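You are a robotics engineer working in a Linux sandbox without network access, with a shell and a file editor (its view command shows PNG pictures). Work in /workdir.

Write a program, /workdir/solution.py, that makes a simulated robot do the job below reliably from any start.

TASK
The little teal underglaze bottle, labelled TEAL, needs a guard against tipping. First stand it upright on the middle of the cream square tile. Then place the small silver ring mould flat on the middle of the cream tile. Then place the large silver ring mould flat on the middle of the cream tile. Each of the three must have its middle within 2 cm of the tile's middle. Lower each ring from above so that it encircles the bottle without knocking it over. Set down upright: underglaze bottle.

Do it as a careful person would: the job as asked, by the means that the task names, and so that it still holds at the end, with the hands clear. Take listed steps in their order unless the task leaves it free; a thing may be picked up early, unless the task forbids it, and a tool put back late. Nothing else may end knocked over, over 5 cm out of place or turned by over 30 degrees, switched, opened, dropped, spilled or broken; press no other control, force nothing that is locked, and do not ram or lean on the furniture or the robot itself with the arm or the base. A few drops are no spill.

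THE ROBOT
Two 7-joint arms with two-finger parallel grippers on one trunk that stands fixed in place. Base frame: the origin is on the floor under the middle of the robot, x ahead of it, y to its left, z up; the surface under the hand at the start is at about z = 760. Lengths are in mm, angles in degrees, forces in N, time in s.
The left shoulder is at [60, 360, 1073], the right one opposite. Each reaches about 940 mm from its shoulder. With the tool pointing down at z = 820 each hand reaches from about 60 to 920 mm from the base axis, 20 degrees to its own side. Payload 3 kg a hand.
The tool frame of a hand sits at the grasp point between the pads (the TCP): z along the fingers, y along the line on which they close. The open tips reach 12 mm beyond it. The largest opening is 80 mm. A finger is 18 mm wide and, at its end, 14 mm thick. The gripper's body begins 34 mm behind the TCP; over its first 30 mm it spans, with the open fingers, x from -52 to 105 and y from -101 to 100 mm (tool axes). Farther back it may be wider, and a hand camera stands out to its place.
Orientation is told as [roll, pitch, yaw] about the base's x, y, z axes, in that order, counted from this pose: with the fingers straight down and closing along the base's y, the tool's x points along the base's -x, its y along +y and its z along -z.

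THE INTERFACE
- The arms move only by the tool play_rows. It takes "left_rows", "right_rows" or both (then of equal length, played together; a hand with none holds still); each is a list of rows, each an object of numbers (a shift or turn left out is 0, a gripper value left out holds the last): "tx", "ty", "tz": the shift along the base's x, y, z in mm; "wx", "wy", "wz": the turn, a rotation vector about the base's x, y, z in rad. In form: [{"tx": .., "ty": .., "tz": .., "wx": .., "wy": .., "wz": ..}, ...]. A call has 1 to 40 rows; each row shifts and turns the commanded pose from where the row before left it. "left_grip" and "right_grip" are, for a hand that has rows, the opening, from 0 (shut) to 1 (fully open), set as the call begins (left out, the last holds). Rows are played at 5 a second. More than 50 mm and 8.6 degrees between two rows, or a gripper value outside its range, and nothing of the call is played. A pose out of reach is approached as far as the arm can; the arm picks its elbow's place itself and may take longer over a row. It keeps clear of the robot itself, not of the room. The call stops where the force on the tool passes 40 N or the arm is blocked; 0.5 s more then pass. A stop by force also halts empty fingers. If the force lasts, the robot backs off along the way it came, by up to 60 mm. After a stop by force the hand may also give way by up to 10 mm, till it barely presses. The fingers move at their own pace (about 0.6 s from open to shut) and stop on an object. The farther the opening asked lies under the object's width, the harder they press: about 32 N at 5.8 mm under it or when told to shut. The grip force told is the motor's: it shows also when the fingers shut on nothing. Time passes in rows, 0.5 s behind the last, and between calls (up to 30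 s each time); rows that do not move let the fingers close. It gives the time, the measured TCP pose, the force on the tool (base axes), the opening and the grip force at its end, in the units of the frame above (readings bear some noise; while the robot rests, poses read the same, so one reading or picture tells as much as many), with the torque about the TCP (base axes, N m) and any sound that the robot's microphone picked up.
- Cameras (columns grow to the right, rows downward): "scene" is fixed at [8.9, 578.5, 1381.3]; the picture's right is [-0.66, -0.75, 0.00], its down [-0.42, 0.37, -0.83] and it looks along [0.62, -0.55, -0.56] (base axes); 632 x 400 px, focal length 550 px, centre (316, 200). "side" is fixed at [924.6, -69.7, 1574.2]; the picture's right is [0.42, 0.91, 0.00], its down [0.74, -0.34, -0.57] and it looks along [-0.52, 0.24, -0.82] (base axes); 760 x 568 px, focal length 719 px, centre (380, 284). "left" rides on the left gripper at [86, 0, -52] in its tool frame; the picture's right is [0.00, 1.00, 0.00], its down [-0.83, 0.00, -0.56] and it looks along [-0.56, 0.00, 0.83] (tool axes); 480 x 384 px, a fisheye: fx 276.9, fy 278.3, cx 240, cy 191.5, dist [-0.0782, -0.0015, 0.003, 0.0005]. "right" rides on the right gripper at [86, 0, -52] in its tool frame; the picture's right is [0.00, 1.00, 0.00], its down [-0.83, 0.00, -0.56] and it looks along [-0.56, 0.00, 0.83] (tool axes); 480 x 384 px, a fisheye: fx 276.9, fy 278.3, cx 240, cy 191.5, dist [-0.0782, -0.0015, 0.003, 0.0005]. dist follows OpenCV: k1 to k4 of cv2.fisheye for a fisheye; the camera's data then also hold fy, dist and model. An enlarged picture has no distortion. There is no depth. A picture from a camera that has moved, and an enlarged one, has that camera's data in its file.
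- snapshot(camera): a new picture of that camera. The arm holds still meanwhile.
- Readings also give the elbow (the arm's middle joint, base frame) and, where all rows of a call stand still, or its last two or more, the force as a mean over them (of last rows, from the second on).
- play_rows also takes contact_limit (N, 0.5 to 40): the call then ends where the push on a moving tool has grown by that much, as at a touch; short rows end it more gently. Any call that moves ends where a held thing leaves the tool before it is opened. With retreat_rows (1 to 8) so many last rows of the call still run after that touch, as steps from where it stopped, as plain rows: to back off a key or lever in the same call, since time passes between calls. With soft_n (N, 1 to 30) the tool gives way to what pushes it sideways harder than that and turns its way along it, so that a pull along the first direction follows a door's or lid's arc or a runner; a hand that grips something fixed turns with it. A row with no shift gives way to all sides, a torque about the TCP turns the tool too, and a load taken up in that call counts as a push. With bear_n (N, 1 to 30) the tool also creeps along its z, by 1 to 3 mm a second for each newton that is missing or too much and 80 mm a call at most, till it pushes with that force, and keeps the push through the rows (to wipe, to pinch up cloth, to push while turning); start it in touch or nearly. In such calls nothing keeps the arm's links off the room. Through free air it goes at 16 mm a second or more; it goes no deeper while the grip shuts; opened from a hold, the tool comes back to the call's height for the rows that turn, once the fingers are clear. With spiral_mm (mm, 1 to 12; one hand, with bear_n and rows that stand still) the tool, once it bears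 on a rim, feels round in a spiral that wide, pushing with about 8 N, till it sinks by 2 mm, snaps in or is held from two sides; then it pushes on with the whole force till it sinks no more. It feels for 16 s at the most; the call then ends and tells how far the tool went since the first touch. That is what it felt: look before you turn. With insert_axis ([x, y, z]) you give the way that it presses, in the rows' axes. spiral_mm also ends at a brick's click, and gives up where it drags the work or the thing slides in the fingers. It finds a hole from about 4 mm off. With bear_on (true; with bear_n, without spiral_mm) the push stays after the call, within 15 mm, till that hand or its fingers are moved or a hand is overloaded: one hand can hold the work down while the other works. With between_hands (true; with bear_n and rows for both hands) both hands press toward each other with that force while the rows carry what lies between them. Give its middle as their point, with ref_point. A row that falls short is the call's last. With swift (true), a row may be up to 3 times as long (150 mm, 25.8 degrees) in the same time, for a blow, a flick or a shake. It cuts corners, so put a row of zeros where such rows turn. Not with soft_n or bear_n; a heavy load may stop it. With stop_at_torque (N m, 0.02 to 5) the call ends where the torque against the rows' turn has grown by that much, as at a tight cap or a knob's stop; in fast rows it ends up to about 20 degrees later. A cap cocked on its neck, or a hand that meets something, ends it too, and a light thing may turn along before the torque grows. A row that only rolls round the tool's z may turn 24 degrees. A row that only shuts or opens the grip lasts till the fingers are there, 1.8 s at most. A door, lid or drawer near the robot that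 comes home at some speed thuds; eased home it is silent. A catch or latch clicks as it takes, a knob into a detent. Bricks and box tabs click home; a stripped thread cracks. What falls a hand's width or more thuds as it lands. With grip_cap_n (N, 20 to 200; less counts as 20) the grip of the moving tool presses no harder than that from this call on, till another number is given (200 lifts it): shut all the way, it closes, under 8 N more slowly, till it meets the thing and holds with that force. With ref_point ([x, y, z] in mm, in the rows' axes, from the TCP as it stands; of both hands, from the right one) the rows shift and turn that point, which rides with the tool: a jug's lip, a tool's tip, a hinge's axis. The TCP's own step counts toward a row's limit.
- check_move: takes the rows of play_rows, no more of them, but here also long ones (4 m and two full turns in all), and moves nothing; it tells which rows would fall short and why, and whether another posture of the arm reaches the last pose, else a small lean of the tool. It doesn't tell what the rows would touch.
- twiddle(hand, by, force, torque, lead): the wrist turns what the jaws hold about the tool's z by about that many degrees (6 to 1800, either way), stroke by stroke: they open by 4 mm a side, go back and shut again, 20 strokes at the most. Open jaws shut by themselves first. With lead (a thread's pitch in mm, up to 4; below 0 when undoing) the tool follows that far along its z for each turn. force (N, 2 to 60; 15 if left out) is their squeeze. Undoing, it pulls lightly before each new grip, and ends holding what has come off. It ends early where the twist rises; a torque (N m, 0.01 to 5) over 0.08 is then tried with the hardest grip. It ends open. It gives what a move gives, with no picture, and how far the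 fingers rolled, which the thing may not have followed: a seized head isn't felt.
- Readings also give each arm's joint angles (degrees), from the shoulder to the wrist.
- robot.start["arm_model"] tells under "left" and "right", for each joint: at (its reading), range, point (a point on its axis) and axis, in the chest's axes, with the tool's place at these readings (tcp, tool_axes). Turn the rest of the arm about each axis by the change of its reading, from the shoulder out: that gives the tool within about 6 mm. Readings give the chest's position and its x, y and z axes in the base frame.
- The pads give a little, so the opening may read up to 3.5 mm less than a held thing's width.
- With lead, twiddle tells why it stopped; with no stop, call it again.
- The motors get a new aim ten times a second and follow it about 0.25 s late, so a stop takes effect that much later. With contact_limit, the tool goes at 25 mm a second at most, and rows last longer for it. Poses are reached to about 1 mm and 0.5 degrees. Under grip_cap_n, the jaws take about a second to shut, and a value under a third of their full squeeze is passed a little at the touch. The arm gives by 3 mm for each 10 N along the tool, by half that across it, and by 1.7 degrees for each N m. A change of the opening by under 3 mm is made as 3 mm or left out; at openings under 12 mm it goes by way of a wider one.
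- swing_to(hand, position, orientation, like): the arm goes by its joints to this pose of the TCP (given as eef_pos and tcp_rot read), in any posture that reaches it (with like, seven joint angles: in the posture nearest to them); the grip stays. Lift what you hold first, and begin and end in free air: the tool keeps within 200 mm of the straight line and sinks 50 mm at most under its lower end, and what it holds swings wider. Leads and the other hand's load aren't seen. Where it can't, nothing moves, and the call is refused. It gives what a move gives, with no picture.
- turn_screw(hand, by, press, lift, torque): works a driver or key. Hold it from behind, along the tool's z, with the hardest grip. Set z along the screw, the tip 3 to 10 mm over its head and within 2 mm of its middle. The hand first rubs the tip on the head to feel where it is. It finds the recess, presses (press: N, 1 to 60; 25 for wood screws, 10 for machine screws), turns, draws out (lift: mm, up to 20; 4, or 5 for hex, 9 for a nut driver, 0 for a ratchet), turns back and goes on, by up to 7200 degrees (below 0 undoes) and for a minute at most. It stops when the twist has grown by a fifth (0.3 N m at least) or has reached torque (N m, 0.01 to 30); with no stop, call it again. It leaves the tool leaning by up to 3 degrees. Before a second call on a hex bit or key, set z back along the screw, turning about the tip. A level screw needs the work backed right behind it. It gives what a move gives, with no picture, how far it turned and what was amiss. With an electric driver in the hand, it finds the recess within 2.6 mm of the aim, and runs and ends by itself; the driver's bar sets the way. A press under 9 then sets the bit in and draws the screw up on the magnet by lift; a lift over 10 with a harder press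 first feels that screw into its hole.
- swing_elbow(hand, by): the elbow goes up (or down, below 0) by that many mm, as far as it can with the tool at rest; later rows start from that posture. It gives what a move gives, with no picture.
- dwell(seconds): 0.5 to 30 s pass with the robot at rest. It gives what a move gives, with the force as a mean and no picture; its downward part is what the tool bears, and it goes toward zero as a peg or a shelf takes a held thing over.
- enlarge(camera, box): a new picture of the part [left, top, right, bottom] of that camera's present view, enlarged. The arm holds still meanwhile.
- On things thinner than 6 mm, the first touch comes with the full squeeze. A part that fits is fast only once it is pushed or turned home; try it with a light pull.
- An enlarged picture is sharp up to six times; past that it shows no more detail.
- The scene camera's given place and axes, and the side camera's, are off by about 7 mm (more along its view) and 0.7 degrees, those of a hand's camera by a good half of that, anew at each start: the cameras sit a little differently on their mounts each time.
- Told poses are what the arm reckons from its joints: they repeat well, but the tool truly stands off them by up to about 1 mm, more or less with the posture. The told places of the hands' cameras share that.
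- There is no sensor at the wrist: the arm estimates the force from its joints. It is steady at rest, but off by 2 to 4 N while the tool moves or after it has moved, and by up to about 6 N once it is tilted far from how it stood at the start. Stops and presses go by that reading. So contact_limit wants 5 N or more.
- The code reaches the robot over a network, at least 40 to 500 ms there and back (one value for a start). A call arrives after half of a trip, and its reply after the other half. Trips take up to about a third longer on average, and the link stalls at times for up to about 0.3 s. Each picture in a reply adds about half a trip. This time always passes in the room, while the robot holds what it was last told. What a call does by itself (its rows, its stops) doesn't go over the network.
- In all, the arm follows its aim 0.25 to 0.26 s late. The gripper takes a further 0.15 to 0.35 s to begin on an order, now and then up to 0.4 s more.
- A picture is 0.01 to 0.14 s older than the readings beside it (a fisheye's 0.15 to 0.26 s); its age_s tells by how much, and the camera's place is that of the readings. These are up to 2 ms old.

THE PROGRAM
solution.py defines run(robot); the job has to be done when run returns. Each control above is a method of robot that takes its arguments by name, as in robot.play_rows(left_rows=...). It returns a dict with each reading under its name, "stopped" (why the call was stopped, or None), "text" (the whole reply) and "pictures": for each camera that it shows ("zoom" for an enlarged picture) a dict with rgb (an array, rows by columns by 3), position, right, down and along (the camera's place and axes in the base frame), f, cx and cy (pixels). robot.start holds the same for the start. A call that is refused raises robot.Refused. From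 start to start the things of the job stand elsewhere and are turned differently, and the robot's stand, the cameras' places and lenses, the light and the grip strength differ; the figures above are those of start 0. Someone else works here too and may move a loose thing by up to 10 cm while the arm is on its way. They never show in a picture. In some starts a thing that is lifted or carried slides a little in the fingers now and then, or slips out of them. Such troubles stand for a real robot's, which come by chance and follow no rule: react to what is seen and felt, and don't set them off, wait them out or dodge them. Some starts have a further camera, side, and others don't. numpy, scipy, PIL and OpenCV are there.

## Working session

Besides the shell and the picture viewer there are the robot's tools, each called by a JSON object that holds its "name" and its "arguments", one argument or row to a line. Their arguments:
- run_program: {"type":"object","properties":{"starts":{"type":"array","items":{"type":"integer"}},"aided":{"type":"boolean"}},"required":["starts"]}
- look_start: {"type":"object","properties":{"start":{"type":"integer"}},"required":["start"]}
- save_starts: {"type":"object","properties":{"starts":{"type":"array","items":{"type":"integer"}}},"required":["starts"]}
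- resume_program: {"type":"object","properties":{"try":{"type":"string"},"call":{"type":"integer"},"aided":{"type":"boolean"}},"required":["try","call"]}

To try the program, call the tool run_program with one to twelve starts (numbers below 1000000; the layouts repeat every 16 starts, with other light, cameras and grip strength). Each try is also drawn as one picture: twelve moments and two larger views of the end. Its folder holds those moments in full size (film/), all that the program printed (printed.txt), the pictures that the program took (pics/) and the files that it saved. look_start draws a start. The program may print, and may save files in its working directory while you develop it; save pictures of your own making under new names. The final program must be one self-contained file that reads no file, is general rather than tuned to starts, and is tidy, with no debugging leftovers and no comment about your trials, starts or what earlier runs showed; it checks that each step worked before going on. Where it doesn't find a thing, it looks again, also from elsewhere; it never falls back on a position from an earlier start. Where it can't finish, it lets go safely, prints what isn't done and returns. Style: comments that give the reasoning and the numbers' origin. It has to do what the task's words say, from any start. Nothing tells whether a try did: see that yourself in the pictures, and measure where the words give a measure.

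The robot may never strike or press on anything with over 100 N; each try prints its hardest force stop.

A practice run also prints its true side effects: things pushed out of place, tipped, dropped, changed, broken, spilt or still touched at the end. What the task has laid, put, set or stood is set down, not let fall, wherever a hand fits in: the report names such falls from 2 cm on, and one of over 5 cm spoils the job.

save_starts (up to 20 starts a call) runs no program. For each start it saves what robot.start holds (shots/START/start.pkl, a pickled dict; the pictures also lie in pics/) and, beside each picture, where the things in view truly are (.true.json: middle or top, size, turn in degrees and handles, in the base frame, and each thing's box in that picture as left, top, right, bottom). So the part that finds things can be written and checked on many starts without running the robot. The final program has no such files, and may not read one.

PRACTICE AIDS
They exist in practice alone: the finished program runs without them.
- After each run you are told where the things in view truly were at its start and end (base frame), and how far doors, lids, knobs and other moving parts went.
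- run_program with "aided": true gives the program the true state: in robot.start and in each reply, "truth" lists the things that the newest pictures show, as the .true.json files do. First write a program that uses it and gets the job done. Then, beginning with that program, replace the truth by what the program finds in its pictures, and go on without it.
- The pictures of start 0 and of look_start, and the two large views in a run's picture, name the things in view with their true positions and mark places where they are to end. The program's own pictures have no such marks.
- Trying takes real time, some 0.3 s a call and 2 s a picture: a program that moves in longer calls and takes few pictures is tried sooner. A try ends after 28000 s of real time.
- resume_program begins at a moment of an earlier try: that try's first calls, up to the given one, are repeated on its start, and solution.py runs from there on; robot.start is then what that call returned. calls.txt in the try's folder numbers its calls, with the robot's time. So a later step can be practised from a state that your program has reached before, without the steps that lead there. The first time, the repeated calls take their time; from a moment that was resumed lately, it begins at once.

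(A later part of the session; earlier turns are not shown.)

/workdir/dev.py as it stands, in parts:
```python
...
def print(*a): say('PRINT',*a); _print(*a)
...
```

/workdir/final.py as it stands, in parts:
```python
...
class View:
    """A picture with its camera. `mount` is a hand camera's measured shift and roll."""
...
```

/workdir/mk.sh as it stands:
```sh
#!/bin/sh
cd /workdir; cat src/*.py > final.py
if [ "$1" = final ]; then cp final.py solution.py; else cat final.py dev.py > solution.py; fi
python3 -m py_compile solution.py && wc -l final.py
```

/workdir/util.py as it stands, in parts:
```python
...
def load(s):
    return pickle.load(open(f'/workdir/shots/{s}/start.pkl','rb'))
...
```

View /workdir/runs/021_start106/film.png

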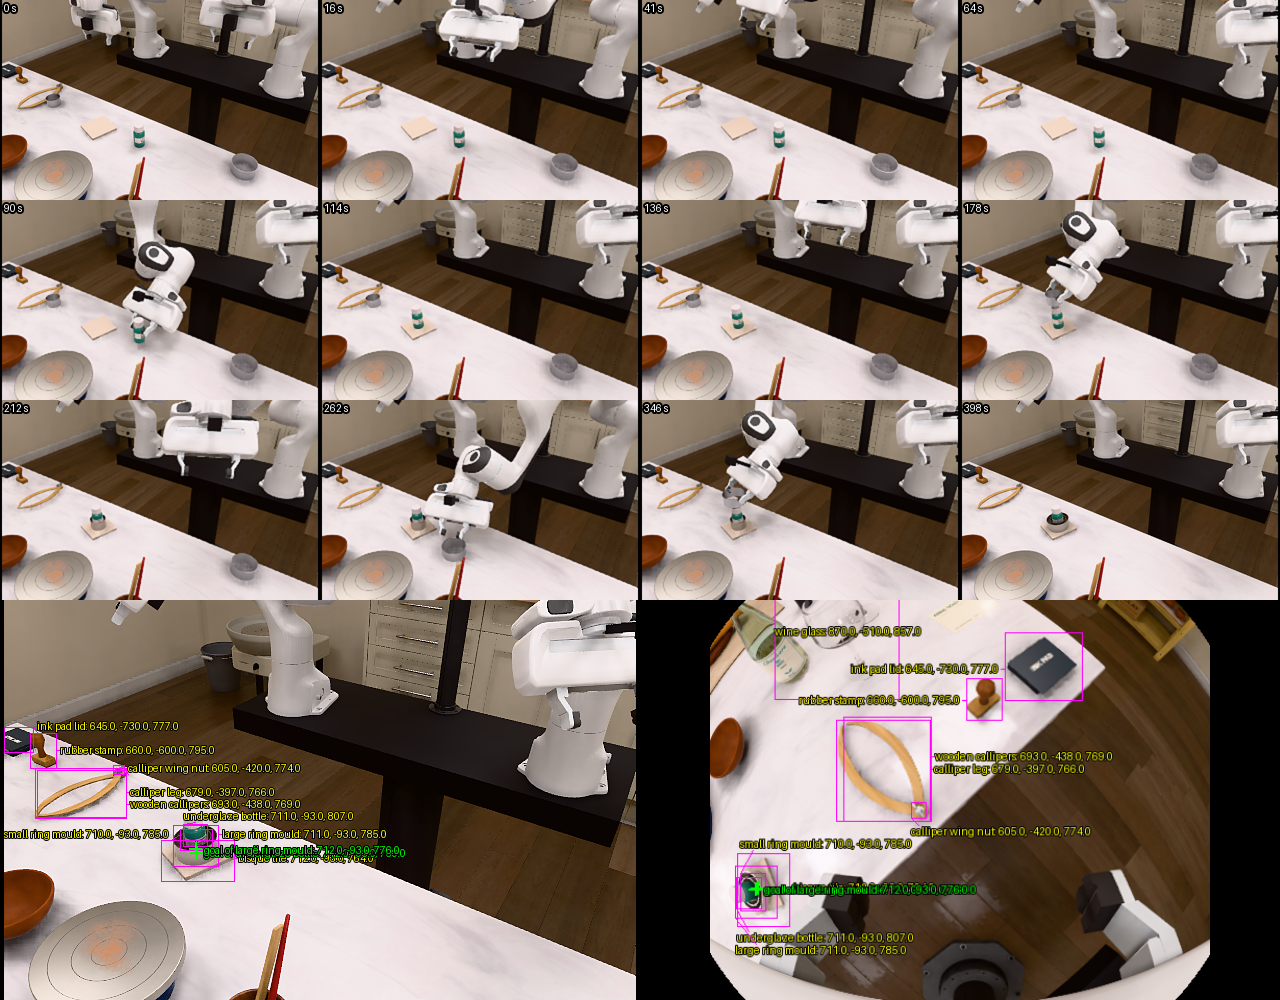

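View /workdir/runs/021_start108/film.png

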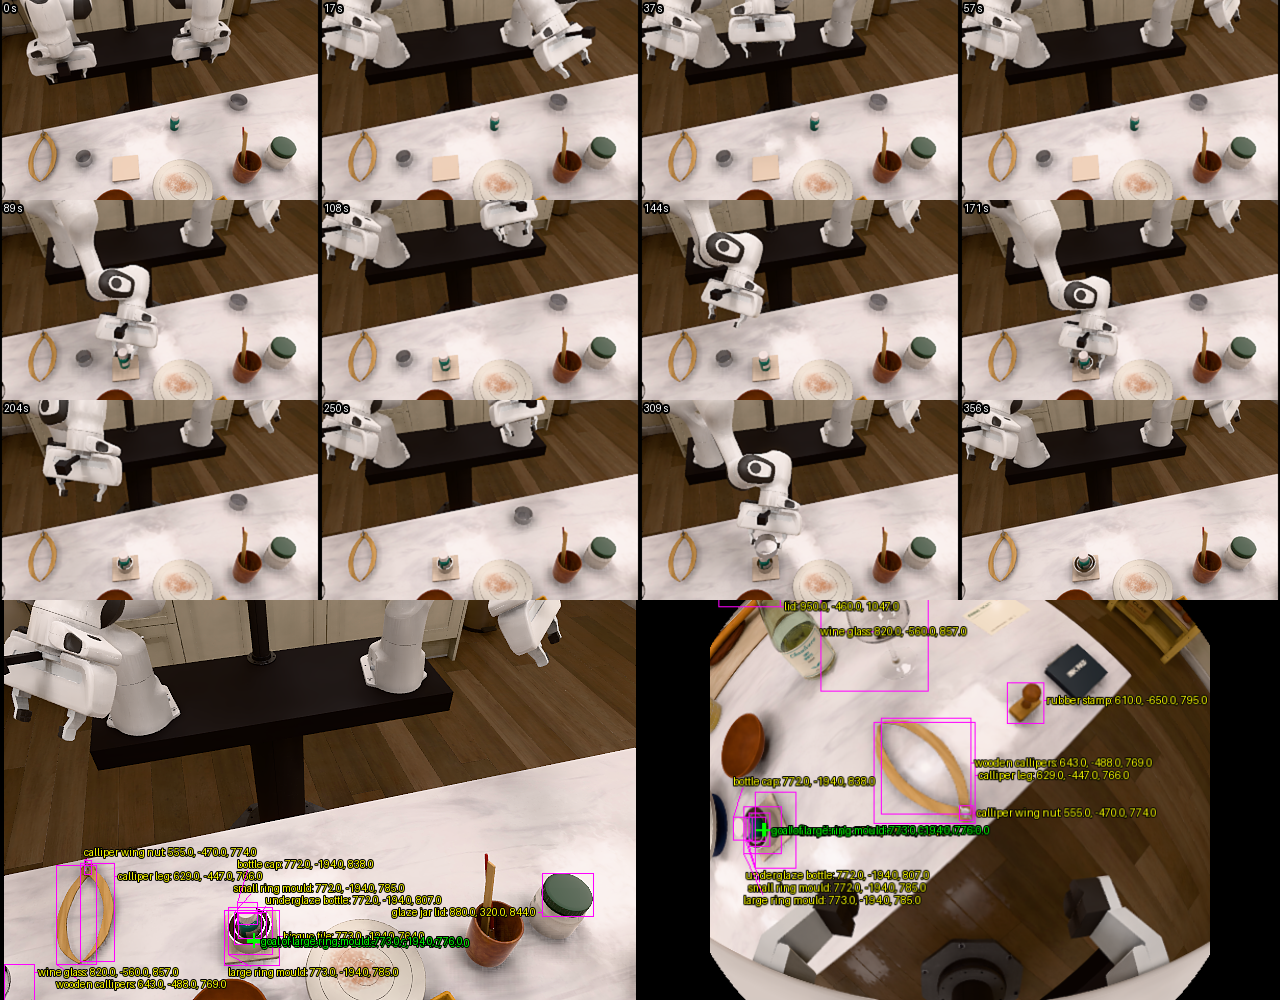

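{"name": "run_program", "arguments": {
  "starts": [112,113,114,115],
  "aided": false
}}

```text
start 112: the program ran to its end; ended at 867 s after 347 calls; force stops 0; side effects: none; picture: runs/022_start112/film.png
truly, at the start (base frame, mm): underglaze bottle middle [600.0, 120.0, 798.0], turned 180.0 degrees; bisque tile face top [613.0, -81.0, 769.0], turned -72.0 degrees; small ring mould middle [539.0, 39.0, 776.0], turned -45.0 degrees; bisque tile middle [613.0, -81.0, 764.0], turned -68.0 degrees; large ring mould middle [586.0, 363.0, 776.0], turned -52.0 degrees; bottle cap middle [600.0, 120.0, 829.0], turned 180.0 degrees; stirring stick middle [829.0, 270.0, 853.0], turned -177.0 degrees; glaze brush middle [821.0, 280.0, 854.0], turned -174.0 degrees; lid middle [900.0, -360.0, 1047.0], turned -100.0 degrees; unfired clay bowl middle [870.0, -150.0, 787.0], turned -180.0 degrees; glaze jar lid middle [830.0, 420.0, 844.0], turned -90.0 degrees; brush beaker middle [850.0, 280.0, 808.0], turned -180.0 degrees; calliper leg middle [579.0, -347.0, 766.0], turned to 0.0 degrees (shut 0.0, open 60.0); glaze jar middle [830.0, 420.0, 804.0], turned -90.0 degrees; banding wheel top middle [860.0, 60.0, 817.0], turned to 0.0 degrees (shut 0.0, open 360.0); white wine bottle middle [900.0, -360.0, 908.0], turned -100.0 degrees
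truly, at the end (base frame, mm): underglaze bottle middle [614.0, -94.0, 807.0], turned 166.0 degrees; bisque tile face top [613.0, -81.0, 769.0], turned -72.0 degrees; small ring mould middle [614.0, -93.0, 785.0], turned -46.0 degrees; bisque tile middle [613.0, -81.0, 764.0], turned -68.0 degrees; large ring mould middle [615.0, -93.0, 785.0], turned -104.0 degrees; calliper wing nut middle [505.0, -370.0, 774.0], turned to 0.0 degrees (shut 0.0, open 180.0); rubber stamp middle [560.0, -550.0, 795.0], turned -90.0 degrees; wooden callipers middle [593.0, -388.0, 769.0], turned -180.0 degrees; wine glass middle [770.0, -460.0, 857.0], turned -180.0 degrees; calliper leg middle [579.0, -347.0, 766.0], turned to 0.0 degrees (shut 0.0, open 60.0); lid middle [900.0, -360.0, 1047.0], turned -100.0 degrees; glaze jar lid middle [830.0, 420.0, 844.0], turned -90.0 degrees; ink pad lid middle [545.0, -680.0, 777.0], turned to -0.0 degrees (shut 0.0, open 150.0); ink pad middle [550.0, -680.0, 767.0], turned -180.0 degrees; stirring stick middle [829.0, 270.0, 853.0], turned -177.0 degrees; glaze brush middle [821.0, 280.0, 854.0], turned -174.0 degrees
truly, parts that move: calliper leg turns from 0 (shut) to 60 (open) degrees: 0 at the start, 0 to 0 on the way, 0 at the end; banding wheel top turns from 0 (shut) to 360 (open) degrees: 0 at the start, 0 to 0 on the way, 0 at the end; calliper wing nut turns from 0 (shut) to 180 (open) degrees: 0 at the start, 0 to 0 on the way, 0 at the end; ink pad lid turns from 0 (shut) to 150 (open) degrees: -0 at the start, -0 to -0 on the way, -0 at the end
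Looking again: the place for the large ring has changed.
Looking again: the teal bottle is not where I saw it.
Looking again: the teal bottle is not where I saw it.
Looking again: the small ring is not where I saw it.
Done: the bottle stands on the tile inside both rings.

start 113: the program ran to its end; ended at 328 s after 150 calls; force stops 0; side effects: none; picture: runs/022_start113/film.png
truly, at the start (base frame, mm): underglaze bottle middle [650.0, 70.0, 798.0], turned 180.0 degrees; bisque tile face top [555.0, 107.0, 769.0], turned -88.0 degrees; small ring mould middle [632.0, -188.0, 776.0], turned -87.0 degrees; bisque tile middle [555.0, 107.0, 764.0], turned -84.0 degrees; large ring mould middle [720.0, 231.0, 776.0], turned 154.0 degrees; bottle cap middle [650.0, 70.0, 829.0], turned 180.0 degrees; calliper wing nut middle [555.0, -420.0, 774.0], turned to 0.0 degrees (shut 0.0, open 180.0); calliper leg middle [629.0, -397.0, 766.0], turned to 0.0 degrees (shut 0.0, open 60.0); wooden callipers middle [643.0, -438.0, 769.0], turned 180.0 degrees; stirring stick middle [879.0, 220.0, 853.0], turned -177.0 degrees; glaze brush middle [871.0, 230.0, 854.0], turned -174.0 degrees; glaze jar lid middle [880.0, 370.0, 844.0], turned -90.0 degrees
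truly, at the end (base frame, mm): underglaze bottle middle [553.0, 108.0, 807.0], turned 179.0 degrees; bisque tile face top [555.0, 107.0, 769.0], turned -88.0 degrees; small ring mould middle [553.0, 109.0, 785.0], turned -60.0 degrees; bisque tile middle [555.0, 107.0, 764.0], turned -84.0 degrees; large ring mould middle [553.0, 109.0, 785.0], turned 148.0 degrees; calliper wing nut middle [555.0, -420.0, 774.0], turned to 0.0 degrees (shut 0.0, open 180.0); calliper leg middle [629.0, -397.0, 766.0], turned to 0.0 degrees (shut 0.0, open 60.0); wooden callipers middle [643.0, -438.0, 769.0], turned 180.0 degrees; rubber stamp middle [610.0, -600.0, 795.0], turned -90.0 degrees; wine glass middle [820.0, -510.0, 857.0], turned 180.0 degrees; bottle cap middle [553.0, 108.0, 838.0], turned 179.0 degrees; lid middle [950.0, -410.0, 1047.0], turned -100.0 degrees; glaze jar lid middle [880.0, 370.0, 844.0], turned -90.0 degrees; ink pad lid middle [595.0, -730.0, 777.0], turned to -0.0 degrees (shut 0.0, open 150.0); ink pad middle [600.0, -730.0, 767.0], turned 180.0 degrees
truly, parts that move: calliper wing nut turns from 0 (shut) to 180 (open) degrees: 0 at the start, 0 to 0 on the way, 0 at the end; calliper leg turns from 0 (shut) to 60 (open) degrees: 0 at the start, 0 to 0 on the way, 0 at the end; ink pad lid turns from 0 (shut) to 150 (open) degrees: -0 at the start, -0 to -0 on the way, -0 at the end; banding wheel top turns from 0 (shut) to 360 (open) degrees: 0 at the start, 0 to 0 on the way, 0 at the end
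Done: the bottle stands on the tile inside both rings.

start 114: the program ran to its end; ended at 303 s after 149 calls; force stops 0; side effects: none; picture: runs/022_start114/film.png
truly, at the start (base frame, mm): underglaze bottle middle [650.0, 170.0, 798.0], turned 180.0 degrees; bisque tile face top [602.0, 34.0, 769.0], turned -39.0 degrees; small ring mould middle [669.0, -238.0, 776.0], turned 169.0 degrees; bisque tile middle [602.0, 34.0, 764.0], turned -35.0 degrees; large ring mould middle [676.0, 281.0, 776.0], turned -9.0 degrees; bottle cap middle [650.0, 170.0, 829.0], turned 180.0 degrees; calliper wing nut middle [555.0, -320.0, 774.0], turned to 0.0 degrees (shut 0.0, open 180.0); calliper leg middle [629.0, -297.0, 766.0], turned to 0.0 degrees (shut 0.0, open 60.0); wooden callipers middle [643.0, -338.0, 769.0], turned 180.0 degrees; stirring stick middle [879.0, 320.0, 853.0], turned -177.0 degrees; wine glass middle [820.0, -410.0, 857.0], turned 180.0 degrees; glaze brush middle [871.0, 330.0, 854.0], turned -174.0 degrees; rubber stamp middle [610.0, -500.0, 795.0], turned -90.0 degrees; glaze jar lid middle [880.0, 470.0, 844.0], turned -90.0 degrees; unfired clay bowl middle [920.0, -100.0, 787.0], turned 180.0 degrees; brush beaker middle [900.0, 330.0, 808.0], turned 180.0 degrees
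truly, at the end (base frame, mm): underglaze bottle middle [602.0, 34.0, 807.0], turned 167.0 degrees; bisque tile face top [602.0, 34.0, 769.0], turned -39.0 degrees; small ring mould middle [602.0, 34.0, 785.0], turned -121.0 degrees; bisque tile middle [602.0, 34.0, 764.0], turned -35.0 degrees; large ring mould middle [602.0, 34.0, 785.0], turned -33.0 degrees; rubber stamp middle [610.0, -500.0, 795.0], turned -90.0 degrees; calliper wing nut middle [555.0, -320.0, 774.0], turned to 0.0 degrees (shut 0.0, open 180.0); wooden callipers middle [643.0, -338.0, 769.0], turned 180.0 degrees; calliper leg middle [629.0, -297.0, 766.0], turned to 0.0 degrees (shut 0.0, open 60.0); wine glass middle [820.0, -410.0, 857.0], turned 180.0 degrees; ink pad lid middle [595.0, -630.0, 777.0], turned to -0.0 degrees (shut 0.0, open 150.0); glaze jar lid middle [880.0, 470.0, 844.0], turned -90.0 degrees; stirring stick middle [879.0, 320.0, 853.0], turned -177.0 degrees; glaze brush middle [871.0, 330.0, 854.0], turned -174.0 degrees; lid middle [950.0, -310.0, 1047.0], turned -100.0 degrees
truly, parts that move: calliper wing nut turns from 0 (shut) to 180 (open) degrees: 0 at the start, 0 to 0 on the way, 0 at the end; calliper leg turns from 0 (shut) to 60 (open) degrees: 0 at the start, 0 to 0 on the way, 0 at the end; ink pad lid turns from 0 (shut) to 150 (open) degrees: -0 at the start, -0 to -0 on the way, -0 at the end; banding wheel top turns from 0 (shut) to 360 (open) degrees: 0 at the start, 0 to 0 on the way, 0 at the end
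Done: the bottle stands on the tile inside both rings.

start 115: the program ran to its end; ended at 339 s after 150 calls; force stops 0; side effects: none; picture: runs/022_start115/film.png
truly, at the start (base frame, mm): underglaze bottle middle [600.0, 70.0, 798.0], turned 180.0 degrees; bisque tile face top [596.0, -62.0, 769.0], turned 133.0 degrees; small ring mould middle [622.0, -303.0, 776.0], turned -73.0 degrees; bisque tile middle [596.0, -62.0, 764.0], turned 137.0 degrees; large ring mould middle [626.0, 287.0, 776.0], turned -101.0 degrees; bottle cap middle [600.0, 70.0, 829.0], turned 180.0 degrees; calliper wing nut middle [505.0, -420.0, 774.0], turned to 0.0 degrees (shut 0.0, open 180.0); calliper leg middle [579.0, -397.0, 766.0], turned to 0.0 degrees (shut 0.0, open 60.0); wooden callipers middle [593.0, -438.0, 769.0], turned 180.0 degrees; stirring stick middle [829.0, 220.0, 853.0], turned -177.0 degrees; glaze brush middle [821.0, 230.0, 854.0], turned -174.0 degrees; wine glass middle [770.0, -510.0, 857.0], turned 180.0 degrees; rubber stamp middle [560.0, -600.0, 795.0], turned -90.0 degrees; glaze jar lid middle [830.0, 370.0, 844.0], turned -90.0 degrees; brush beaker middle [850.0, 230.0, 808.0], turned 180.0 degrees; glaze jar middle [830.0, 370.0, 804.0], turned -90.0 degrees
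truly, at the end (base frame, mm): underglaze bottle middle [596.0, -61.0, 807.0], turned 170.0 degrees; bisque tile face top [596.0, -62.0, 769.0], turned 133.0 degrees; small ring mould middle [595.0, -60.0, 785.0], turned -39.0 degrees; bisque tile middle [596.0, -62.0, 764.0], turned 137.0 degrees; large ring mould middle [597.0, -61.0, 785.0], turned -131.0 degrees; calliper wing nut middle [505.0, -420.0, 774.0], turned to 0.0 degrees (shut 0.0, open 180.0); calliper leg middle [579.0, -397.0, 766.0], turned to 0.0 degrees (shut 0.0, open 60.0); wooden callipers middle [593.0, -438.0, 769.0], turned 180.0 degrees; wine glass middle [770.0, -510.0, 857.0], turned 180.0 degrees; rubber stamp middle [560.0, -600.0, 795.0], turned -90.0 degrees; lid middle [900.0, -410.0, 1047.0], turned -100.0 degrees; glaze jar lid middle [830.0, 370.0, 844.0], turned -90.0 degrees; glaze jar middle [830.0, 370.0, 804.0], turned -90.0 degrees; ink pad lid middle [545.0, -730.0, 777.0], turned to -0.0 degrees (shut 0.0, open 150.0); white wine bottle middle [900.0, -410.0, 908.0], turned -100.0 degrees; ink pad middle [550.0, -730.0, 767.0], turned 180.0 degrees
truly, parts that move: calliper wing nut turns from 0 (shut) to 180 (open) degrees: 0 at the start, 0 to 0 on the way, 0 at the end; calliper leg turns from 0 (shut) to 60 (open) degrees: 0 at the start, 0 to 0 on the way, 0 at the end; ink pad lid turns from 0 (shut) to 150 (open) degrees: -0 at the start, -0 to -0 on the way, -0 at the end; banding wheel top turns from 0 (shut) to 360 (open) degrees: 0 at the start, 0 to 0 on the way, 0 at the end
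Done: the bottle stands on the tile inside both rings.
```

View /workdir/runs/022_start112/film.png

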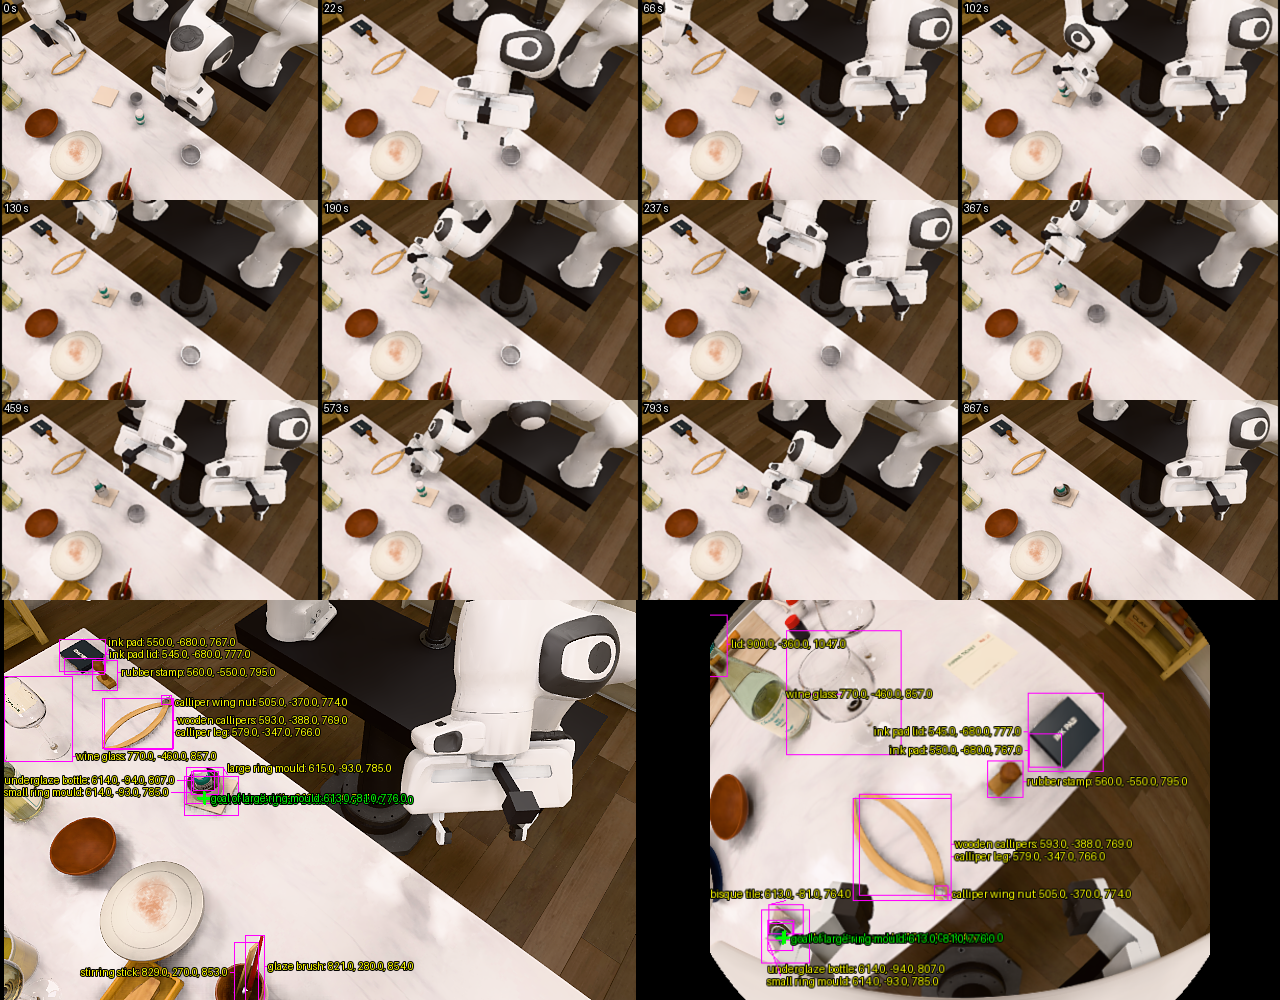

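```bash
cd /workdir && ./mk.sh
```

```text
1437 final.py
```

{"name": "run_program", "arguments": {
  "starts": [112],
  "aided": true
}}

```text
start 112: the program ran to its end; ended at 342 s after 150 calls; force stops 0; side effects: none; picture: runs/023_start112/film.png
truly, at the start (base frame, mm): underglaze bottle middle [600.0, 120.0, 798.0], turned 180.0 degrees; bisque tile face top [613.0, -81.0, 769.0], turned -72.0 degrees; small ring mould middle [539.0, 39.0, 776.0], turned -45.0 degrees; bisque tile middle [613.0, -81.0, 764.0], turned -68.0 degrees; large ring mould middle [586.0, 363.0, 776.0], turned -52.0 degrees; bottle cap middle [600.0, 120.0, 829.0], turned 180.0 degrees; stirring stick middle [829.0, 270.0, 853.0], turned -177.0 degrees; glaze brush middle [821.0, 280.0, 854.0], turned -174.0 degrees; lid middle [900.0, -360.0, 1047.0], turned -100.0 degrees; unfired clay bowl middle [870.0, -150.0, 787.0], turned -180.0 degrees; glaze jar lid middle [830.0, 420.0, 844.0], turned -90.0 degrees; brush beaker middle [850.0, 280.0, 808.0], turned -180.0 degrees; calliper leg middle [579.0, -347.0, 766.0], turned to 0.0 degrees (shut 0.0, open 60.0); glaze jar middle [830.0, 420.0, 804.0], turned -90.0 degrees; banding wheel top middle [860.0, 60.0, 817.0], turned to 0.0 degrees (shut 0.0, open 360.0); white wine bottle middle [900.0, -360.0, 908.0], turned -100.0 degrees
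truly, at the end (base frame, mm): underglaze bottle middle [612.0, -80.0, 807.0], turned 171.0 degrees; bisque tile face top [613.0, -81.0, 769.0], turned -72.0 degrees; small ring mould middle [612.0, -80.0, 785.0], turned -50.0 degrees; bisque tile middle [613.0, -81.0, 764.0], turned -68.0 degrees; large ring mould middle [611.0, -80.0, 785.0], turned -98.0 degrees; calliper wing nut middle [505.0, -370.0, 774.0], turned to 0.0 degrees (shut 0.0, open 180.0); rubber stamp middle [560.0, -550.0, 795.0], turned -90.0 degrees; wooden callipers middle [593.0, -388.0, 769.0], turned -180.0 degrees; wine glass middle [770.0, -460.0, 857.0], turned -180.0 degrees; calliper leg middle [579.0, -347.0, 766.0], turned to 0.0 degrees (shut 0.0, open 60.0); glaze jar lid middle [830.0, 420.0, 844.0], turned -90.0 degrees; lid middle [900.0, -360.0, 1047.0], turned -100.0 degrees; ink pad lid middle [545.0, -680.0, 777.0], turned to -0.0 degrees (shut 0.0, open 150.0); ink pad middle [550.0, -680.0, 767.0], turned -180.0 degrees; stirring stick middle [829.0, 270.0, 853.0], turned -177.0 degrees; glaze brush middle [821.0, 280.0, 854.0], turned -174.0 degrees
truly, parts that move: calliper leg turns from 0 (shut) to 60 (open) degrees: 0 at the start, 0 to 0 on the way, 0 at the end; banding wheel top turns from 0 (shut) to 360 (open) degrees: 0 at the start, 0 to 0 on the way, 0 at the end; calliper wing nut turns from 0 (shut) to 180 (open) degrees: 0 at the start, 0 to 0 on the way, 0 at the end; ink pad lid turns from 0 (shut) to 150 (open) degrees: -0 at the start, -0 to -0 on the way, -0 at the end
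Done: the bottle stands on the tile inside both rings.
```

```bash
cd /workdir && ls runs/022_start112/pics | grep png | tr '\n' ' ' | cut -c1-1500; echo; grep -n "enlarge" runs/022_start112/calls.txt | sed -n 7,40p | cut -d: -f2 | tr '\n' ';'; sed -n 112,135p runs/022_start112/calls.txt | tr '\n' ';'
```

```text
000_left.png 000_right.png 000_scene.png 000_side.png 011_zoom.png 013_zoom.png 015_zoom.png 020_zoom.png 022_zoom.png 025_zoom.png 029_left.png 031_left.png 034_left.png 036_left.png 039_right.png 041_right.png 044_right.png 046_right.png 049_zoom.png 051_zoom.png 058_zoom.png 061_zoom.png 072_zoom.png 077_left.png 080_left.png 082_left.png 085_left.png 087_right.png 090_right.png 092_right.png 095_right.png 098_zoom.png 100_zoom.png 106_zoom.png 108_zoom.png 119_zoom.png 124_left.png 126_left.png 129_left.png 131_left.png 133_right.png 135_right.png 138_right.png 140_right.png 143_zoom.png 145_zoom.png 150_zoom.png 154_zoom.png 156_left.png 169_left.png 171_left.png 173_left.png 175_left.png 178_right.png 180_right.png 182_right.png 184_right.png 187_zoom.png 189_zoom.png 193_left.png 195_left.png 198_left.png 200_left.png 202_right.png 204_right.png 206_right.png 208_right.png 211_zoom.png 213_zoom.png 218_left.png 220_left.png 222_left.png 224_left.png 226_right.png 229_right.png 231_right.png 233_right.png 236_zoom.png 238_zoom.png 242_left.png 244_left.png 246_left.png 248_left.png 251_right.png 253_right.png 255_right.png 257_right.png 260_zoom.png 262_zoom.png 267_zoom.png 280_left.png 282_left.png 284_left.png 287_left.png 289_right.png 291_right.png 293_right.png 295_right.png 298_zoom.png 302_left.png 304_left.png 306_left.png 308_left.png 310_right.png 312_right.png 315_right.png 317_right.png 319_zoom.png 321_zoom.png 326_zoom.png 329_zoom.png 338_zoom.png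 342_le

38 84.1 s enlarge;40 87.5 s enlarge;45 96.2 s enlarge;47 102.0 s enlarge;56 116.8 s enlarge;76 169.4 s enlarge;78 173.1 s enlarge;83 181.8 s enlarge;85 188.3 s enlarge;94 205.9 s enlarge;114 257.5 s enlarge;116 261.2 s enlarge;121 269.7 s enlarge;124 283.1 s enlarge;153 367.1 s enlarge;155 369.2 s enlarge;175 425.6 s enlarge;177 427.7 s enlarge;197 484.3 s enlarge;199 486.4 s enlarge;219 545.1 s enlarge;221 548.9 s enlarge;226 560.1 s enlarge;254 637.9 s enlarge;274 695.9 s enlarge;276 699.6 s enlarge;281 708.3 s enlarge;283 714.8 s enlarge;292 732.7 s enlarge;312 789.2 s enlarge;314 793.0 s enlarge;319 801.6 s enlarge;321 809.6 s enlarge;329 826.0 s enlarge;112 246.0 s snapshot;113 257.1 s play_rows;114 257.5 s enlarge;115 260.7 s play_rows;116 261.2 s enlarge;117 263.0 s play_rows;118 265.8 s play_rows;119 267.8 s play_rows;120 269.3 s play_rows;121 269.7 s enlarge;122 279.0 s play_rows;123 282.7 s play_rows;124 283.1 s enlarge;125 290.6 s play_rows;126 291.1 s snapshot;127 298.9 s play_rows;128 301.1 s play_rows;129 302.9 s play_rows;130 304.2 s play_rows;131 305.7 s play_rows;132 308.4 s play_rows;133 310.6 s play_rows;134 314.7 s play_rows;135 315.8 s play_rows;
```

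```bash
cd /workdir && python3 - <<'E'
from PIL import Image, ImageDraw
n=['119_zoom','150_zoom','154_zoom','156_left','187_zoom','189_zoom','211_zoom','236_zoom']
W=Image.new('RGB',(4*340,2*300))
for i,k in enumerate(n):
    im=Image.open(f'runs/022_start112/pics/{k}.png').convert('RGB'); im.thumbnail((340,300)); ImageDraw.Draw(im).text((4,4),k,fill=(255,0,0))
    W.paste(im,(340*(i%4),300*(i//4)))
W.save('viz/s112.png')
E
```

```text
(no output)
```

View /workdir/viz/s112.png

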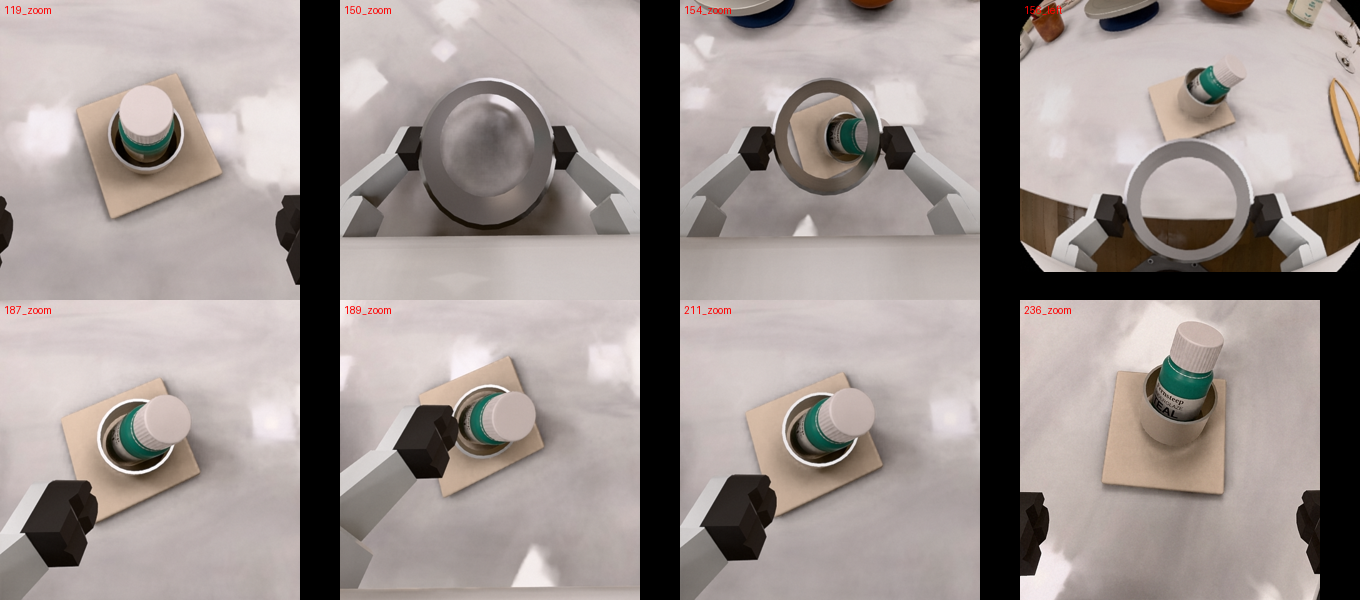

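```bash
cd /workdir && cat runs/022_start112/pics/150_zoom.json; echo; cat runs/022_start112/pics/154_zoom.json; echo; python3 - <<'E'
import json,numpy as np, final as F
from PIL import Image
import cv2
ims=[]
for k in ('150_zoom','154_zoom'):
    j=json.load(open(f'runs/022_start112/pics/{k}.json')); j['rgb']=np.array(Image.open(f'runs/022_start112/pics/{k}.png').convert('RGB'))
    v=F.View(j); print(k,j['rgb'].shape)
    ims.append(cv2.resize(j['rgb'],(480,480)))
Image.fromarray(np.hstack(ims)).save('viz/s112b.png')
E
sed -n 1,3p runs/023_start112/full.txt | cut -c1-100; grep -A9 "move large" runs/023_start112/full.txt | cut -c1-150
```

```text
{"position": [586.6, 364.0, 906.6], "right": [0.6519, -0.7583, -0.0058], "down": [-0.7097, -0.6074, -0.3569], "along": [0.2672, 0.2368, -0.9341], "f": 241.9, "cx": 237.6, "cy": 121.0, "age_s": 0.197}
{"position": [613.3, -79.1, 993.6], "right": [0.0215, -0.9998, -0.006], "down": [-0.9363, -0.018, -0.351], "along": [0.3507, 0.0132, -0.9363], "f": 241.9, "cx": 237.6, "cy": 121.0, "age_s": 0.189}
150_zoom (480, 480, 3)
154_zoom (480, 480, 3)
mount left [ 1.1  0.9 10. ]
mount right [-3.3 -1.3 -3.9]
70s c36 #13 survey t[613,-76,760]d[0,5,0] 0.62/1.0 | b[600,123,760]d[0,3,0] 0.52/0.6 | l[585,366,760
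move large ring left 1 41 1 cost 0.0 None
   #40 look_closely l[584,364,760]d[-2,1,0] 0.79/1.0
   #41 pick l[586,364,760]d[0,1,0] 0.78/1.0
   #41 hold l[586,364,760]d[1,0,0] 0.78/1.0 in [4,0,-27] w 69.2 F [-2,0,0]
   #42 hold l[586,364,778]d[1,0,0] 0.73/1.0 in [5,0,-27] w 69.2 F [-4,0,1]
   carry [18,18,18,18,18,18,18,18,43,46,106,106] max 106 bow -30
   #43 hold l[611,-79,866]d[1,0,0] 0.72/1.0 in [5,0,-27] w 68.4 F [-2,0,0]
   #43 aim_at_goal b[612,-80,769]d[0,0,0] 0.84/0.0
   #43 aim_at_goal s[609,-79,769]d[-3,1,0] 0.64/0.0
   stop: row 20 (left hand): touch; the commanded pose now lies on the row's li
```

View /workdir/viz/s112b.png

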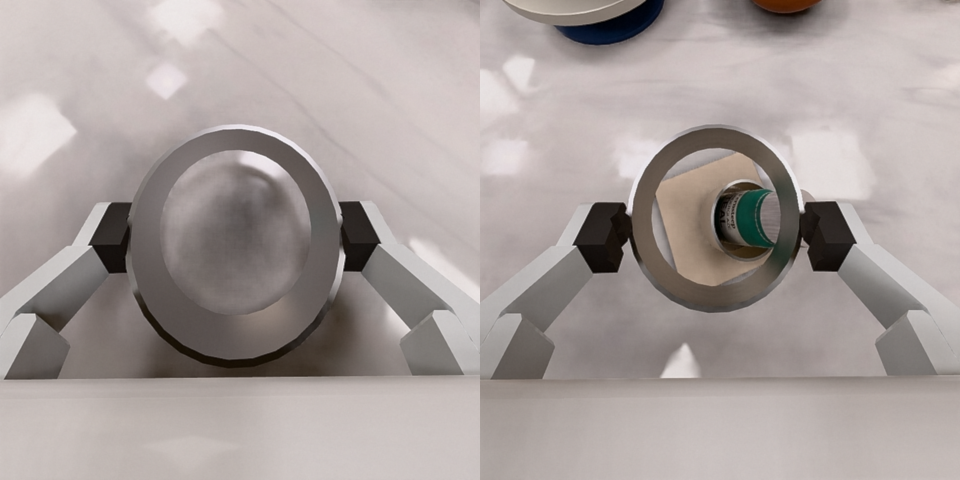

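```bash
cd /workdir && ls && cat mk.sh && wc -l src/*.py && cat src/00_head.py src/20_bench.py
```

```text
__pycache__
aided.py
base.py
dev.py
ev.py
exp.py
final.py
final_v1.py
final_v2.py
final_v3.py
hm.py
kin.py
mk.sh
padcal.py
pics
runs
short.py
shots
solution.py
src
start0
summ.py
t1.py
t10.py
t11.py
t12.py
t13.py
t14.py
t15.py
t16.py
t17.py
t18.py
t19.py
t2.py
t20.py
t21.py
t22.py
t23.py
t24.py
t25.py
t26.py
t3.py
t4.py
t5.py
t6.py
t7.py
t8.py
t9.py
util.py
viz
#!/bin/sh
cd /workdir; cat src/*.py > final.py
if [ "$1" = final ]; then cp final.py solution.py; else cat final.py dev.py > solution.py; fi
python3 -m py_compile solution.py && wc -l final.py
   37 src/00_head.py
  510 src/10_vision.py
   97 src/20_bench.py
  241 src/30_arm.py
  552 src/40_job.py
 1437 total
"""Stand the teal bottle on the cream tile, then lower both ring moulds round it.

The bottle is 79 mm tall, but the palm lies only 46 mm behind the finger tips: a
hand that points down would meet the cap before a ring is down. So the hand
leans by 55 degrees with its camera uppermost. The palm then passes beside the
cap, and the camera looks straight down on whatever lies between the fingers.

The program works in rounds: look, do the first step that is still open, look
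again. A thing that was moved, slid or slipped out is just another open step;
one that fell on its side is stood up first.

Lengths are in mm and angles in degrees, in the base frame unless said otherwise.
"""

from contextlib import suppress
from dataclasses import dataclass, replace
from functools import cached_property

import cv2
import numpy as np
from scipy import ndimage
from scipy.spatial.transform import Rotation

# ------------------------------------------------------------------ the things

BOTTLE, SMALL, LARGE, TILE = "teal bottle", "small ring", "large ring", "tile"
TABLE_Z = 760.0
UP = np.array([0.0, 0.0, 1.0])

# Measured sizes. The tile's "radius" is half its side.
RADIUS = {BOTTLE: 17.5, SMALL: 26.0, LARGE: 36.0, TILE: 45.0}
HEIGHT = {BOTTLE: 79.0, SMALL: 32.0, LARGE: 32.0, TILE: 9.0}
RING_WALL = 2.0
CAP_RADIUS, CAP_FOOT, CAP_RIM = 15.0, 59.0, 77.5  # the rim lies under a small chamfer
BAND = (38.0, 54.0)  # heights of the plain teal band between label and shoulder
TILE_Z = TABLE_Z + HEIGHT[TILE]



# ----------------------------------------------------------- room on the bench

BENCH_LOW, BENCH_HIGH = np.array([350.0, -750.0]), np.array([1050.0, 750.0])
CELL = 5.0
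CELLS = level_grid(BENCH_LOW, BENCH_HIGH, TABLE_Z, CELL)


def read(chart, points):
    """What a chart of the bench's cells holds under these points."""
    index = np.rint((points[..., :2] - BENCH_LOW) / CELL).astype(int)
    index = np.clip(index, 0, np.subtract(chart.shape, 1))
    return chart[index[..., 0], index[..., 1]]


def widened(chart, margin):
    size = 2 * round(margin / CELL) + 1
    return cv2.dilate(chart, cv2.getStructuringElement(cv2.MORPH_ELLIPSE, (size, size)))


def footprint(thing, margin=0.0):
    """The cells that a thing covers."""
    if thing.kind == TILE:
        return np.abs(thing.own(CELLS)[..., :2]).max(-1) < RADIUS[TILE] + margin
    axis = [thing.at(height) for height in np.linspace(0, HEIGHT[thing.kind], 5)]
    distances = [np.linalg.norm((CELLS - point)[..., :2], axis=-1) for point in axis]
    return np.min(distances, 0) < RADIUS[thing.kind] + margin


class Bench:
    """Where the bench is, and how high its clutter may stand, from several views.

    Space is free wherever some view sees bare bench through it. Clutter is taken
    to rise from the bench until it meets free space, so heights err on the tall side.
    """

    def __init__(self, views):
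        def free(points):
            trust = np.array([view.trust * view.past_hand(points) for view in views])
            seen = np.array([sample(view.bare, view.project(points)) > 0.5 for view in views])
            return np.any(seen & (trust > 0) & (trust == trust.max(0)), 0)

        bare = free(CELLS)
        sizes = patch_sizes(bare, 1)
        largest = np.argwhere(sizes == sizes.max())
        top = np.zeros(bare.shape, np.uint8)
        cv2.fillConvexPoly(top, cv2.convexHull(largest[:, ::-1].astype(np.int32)), 1)
        self.from_edge = CELL * ndimage.distance_transform_edt(top)
        self.clutter = np.zeros(bare.shape)
        filled = ndimage.binary_opening(~bare & (self.from_edge > 2 * CELL), np.ones((2, 2)))
        for height in range(4, 200, 4):
            if filled.any():
                self.clutter[filled] = height
                filled[filled] = ~free(CELLS[None, filled] + height * UP)[0]

    def forget(self, thing):
        """Take a known thing, with its shadow, out of the clutter."""
        self.clutter[footprint(thing, 14)] = 0
        # A patch under 20 mm square is a scrap of shadow or a vein in the marble.
        self.clutter *= patch_sizes(self.clutter > 0, 2) * CELL ** 2 > 400

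    def patches_since(self, earlier, things):
        """The cells of each patch of clutter that neither an earlier chart nor a thing explains."""
        new = (self.clutter > 0) & (widened(earlier.clutter + heights(things), 5) == 0)
        labels, count = ndimage.label(patch_sizes(new, 3) * CELL ** 2 > 600)
        return [CELLS[labels == label] for label in range(1, count + 1)]


def heights(things):
    """The chart of how high these things reach above the bench."""
    charts = [footprint(thing) * (thing.rims[:, 2].max() - TABLE_Z) for thing in things]
    return np.max([np.zeros(CELLS.shape[:2]), *charts], 0)


class Room:
    """How much room a hand has among the bench's clutter and some known things."""

    # Side margins, and what it weighs to come that near to something.
    WEIGHTS = {5: 10.0, 10: 3.0, 20: 1.0, 35: 0.4}

    def __init__(self, bench, things):
        # Part of the clutter is only shadow, while a known thing is surely there.
        layers = ((1.0, bench.clutter), (2.0, heights(things)))
        self.charts = [(margin, trust * weight, TABLE_Z + widened(chart, margin))
                       for trust, chart in layers for margin, weight in self.WEIGHTS.items()]

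    def crowding(self, points):
        """0 where the points stand clear; from about 10 on they may touch something."""
        return sum(weight * np.sqrt(np.clip(read(chart, points) + margin / 5 - points[:, 2],
                                            0, 20).sum() / 20)
                   for margin, weight, chart in self.charts)

    def lift(self, points):
        """How far the points have to rise to pass 18 mm over all that lies within 20 mm."""
        return max(float(np.max(read(chart, points) + 18 - points[:, 2]))
                   for margin, _, chart in self.charts if margin == 20)
```

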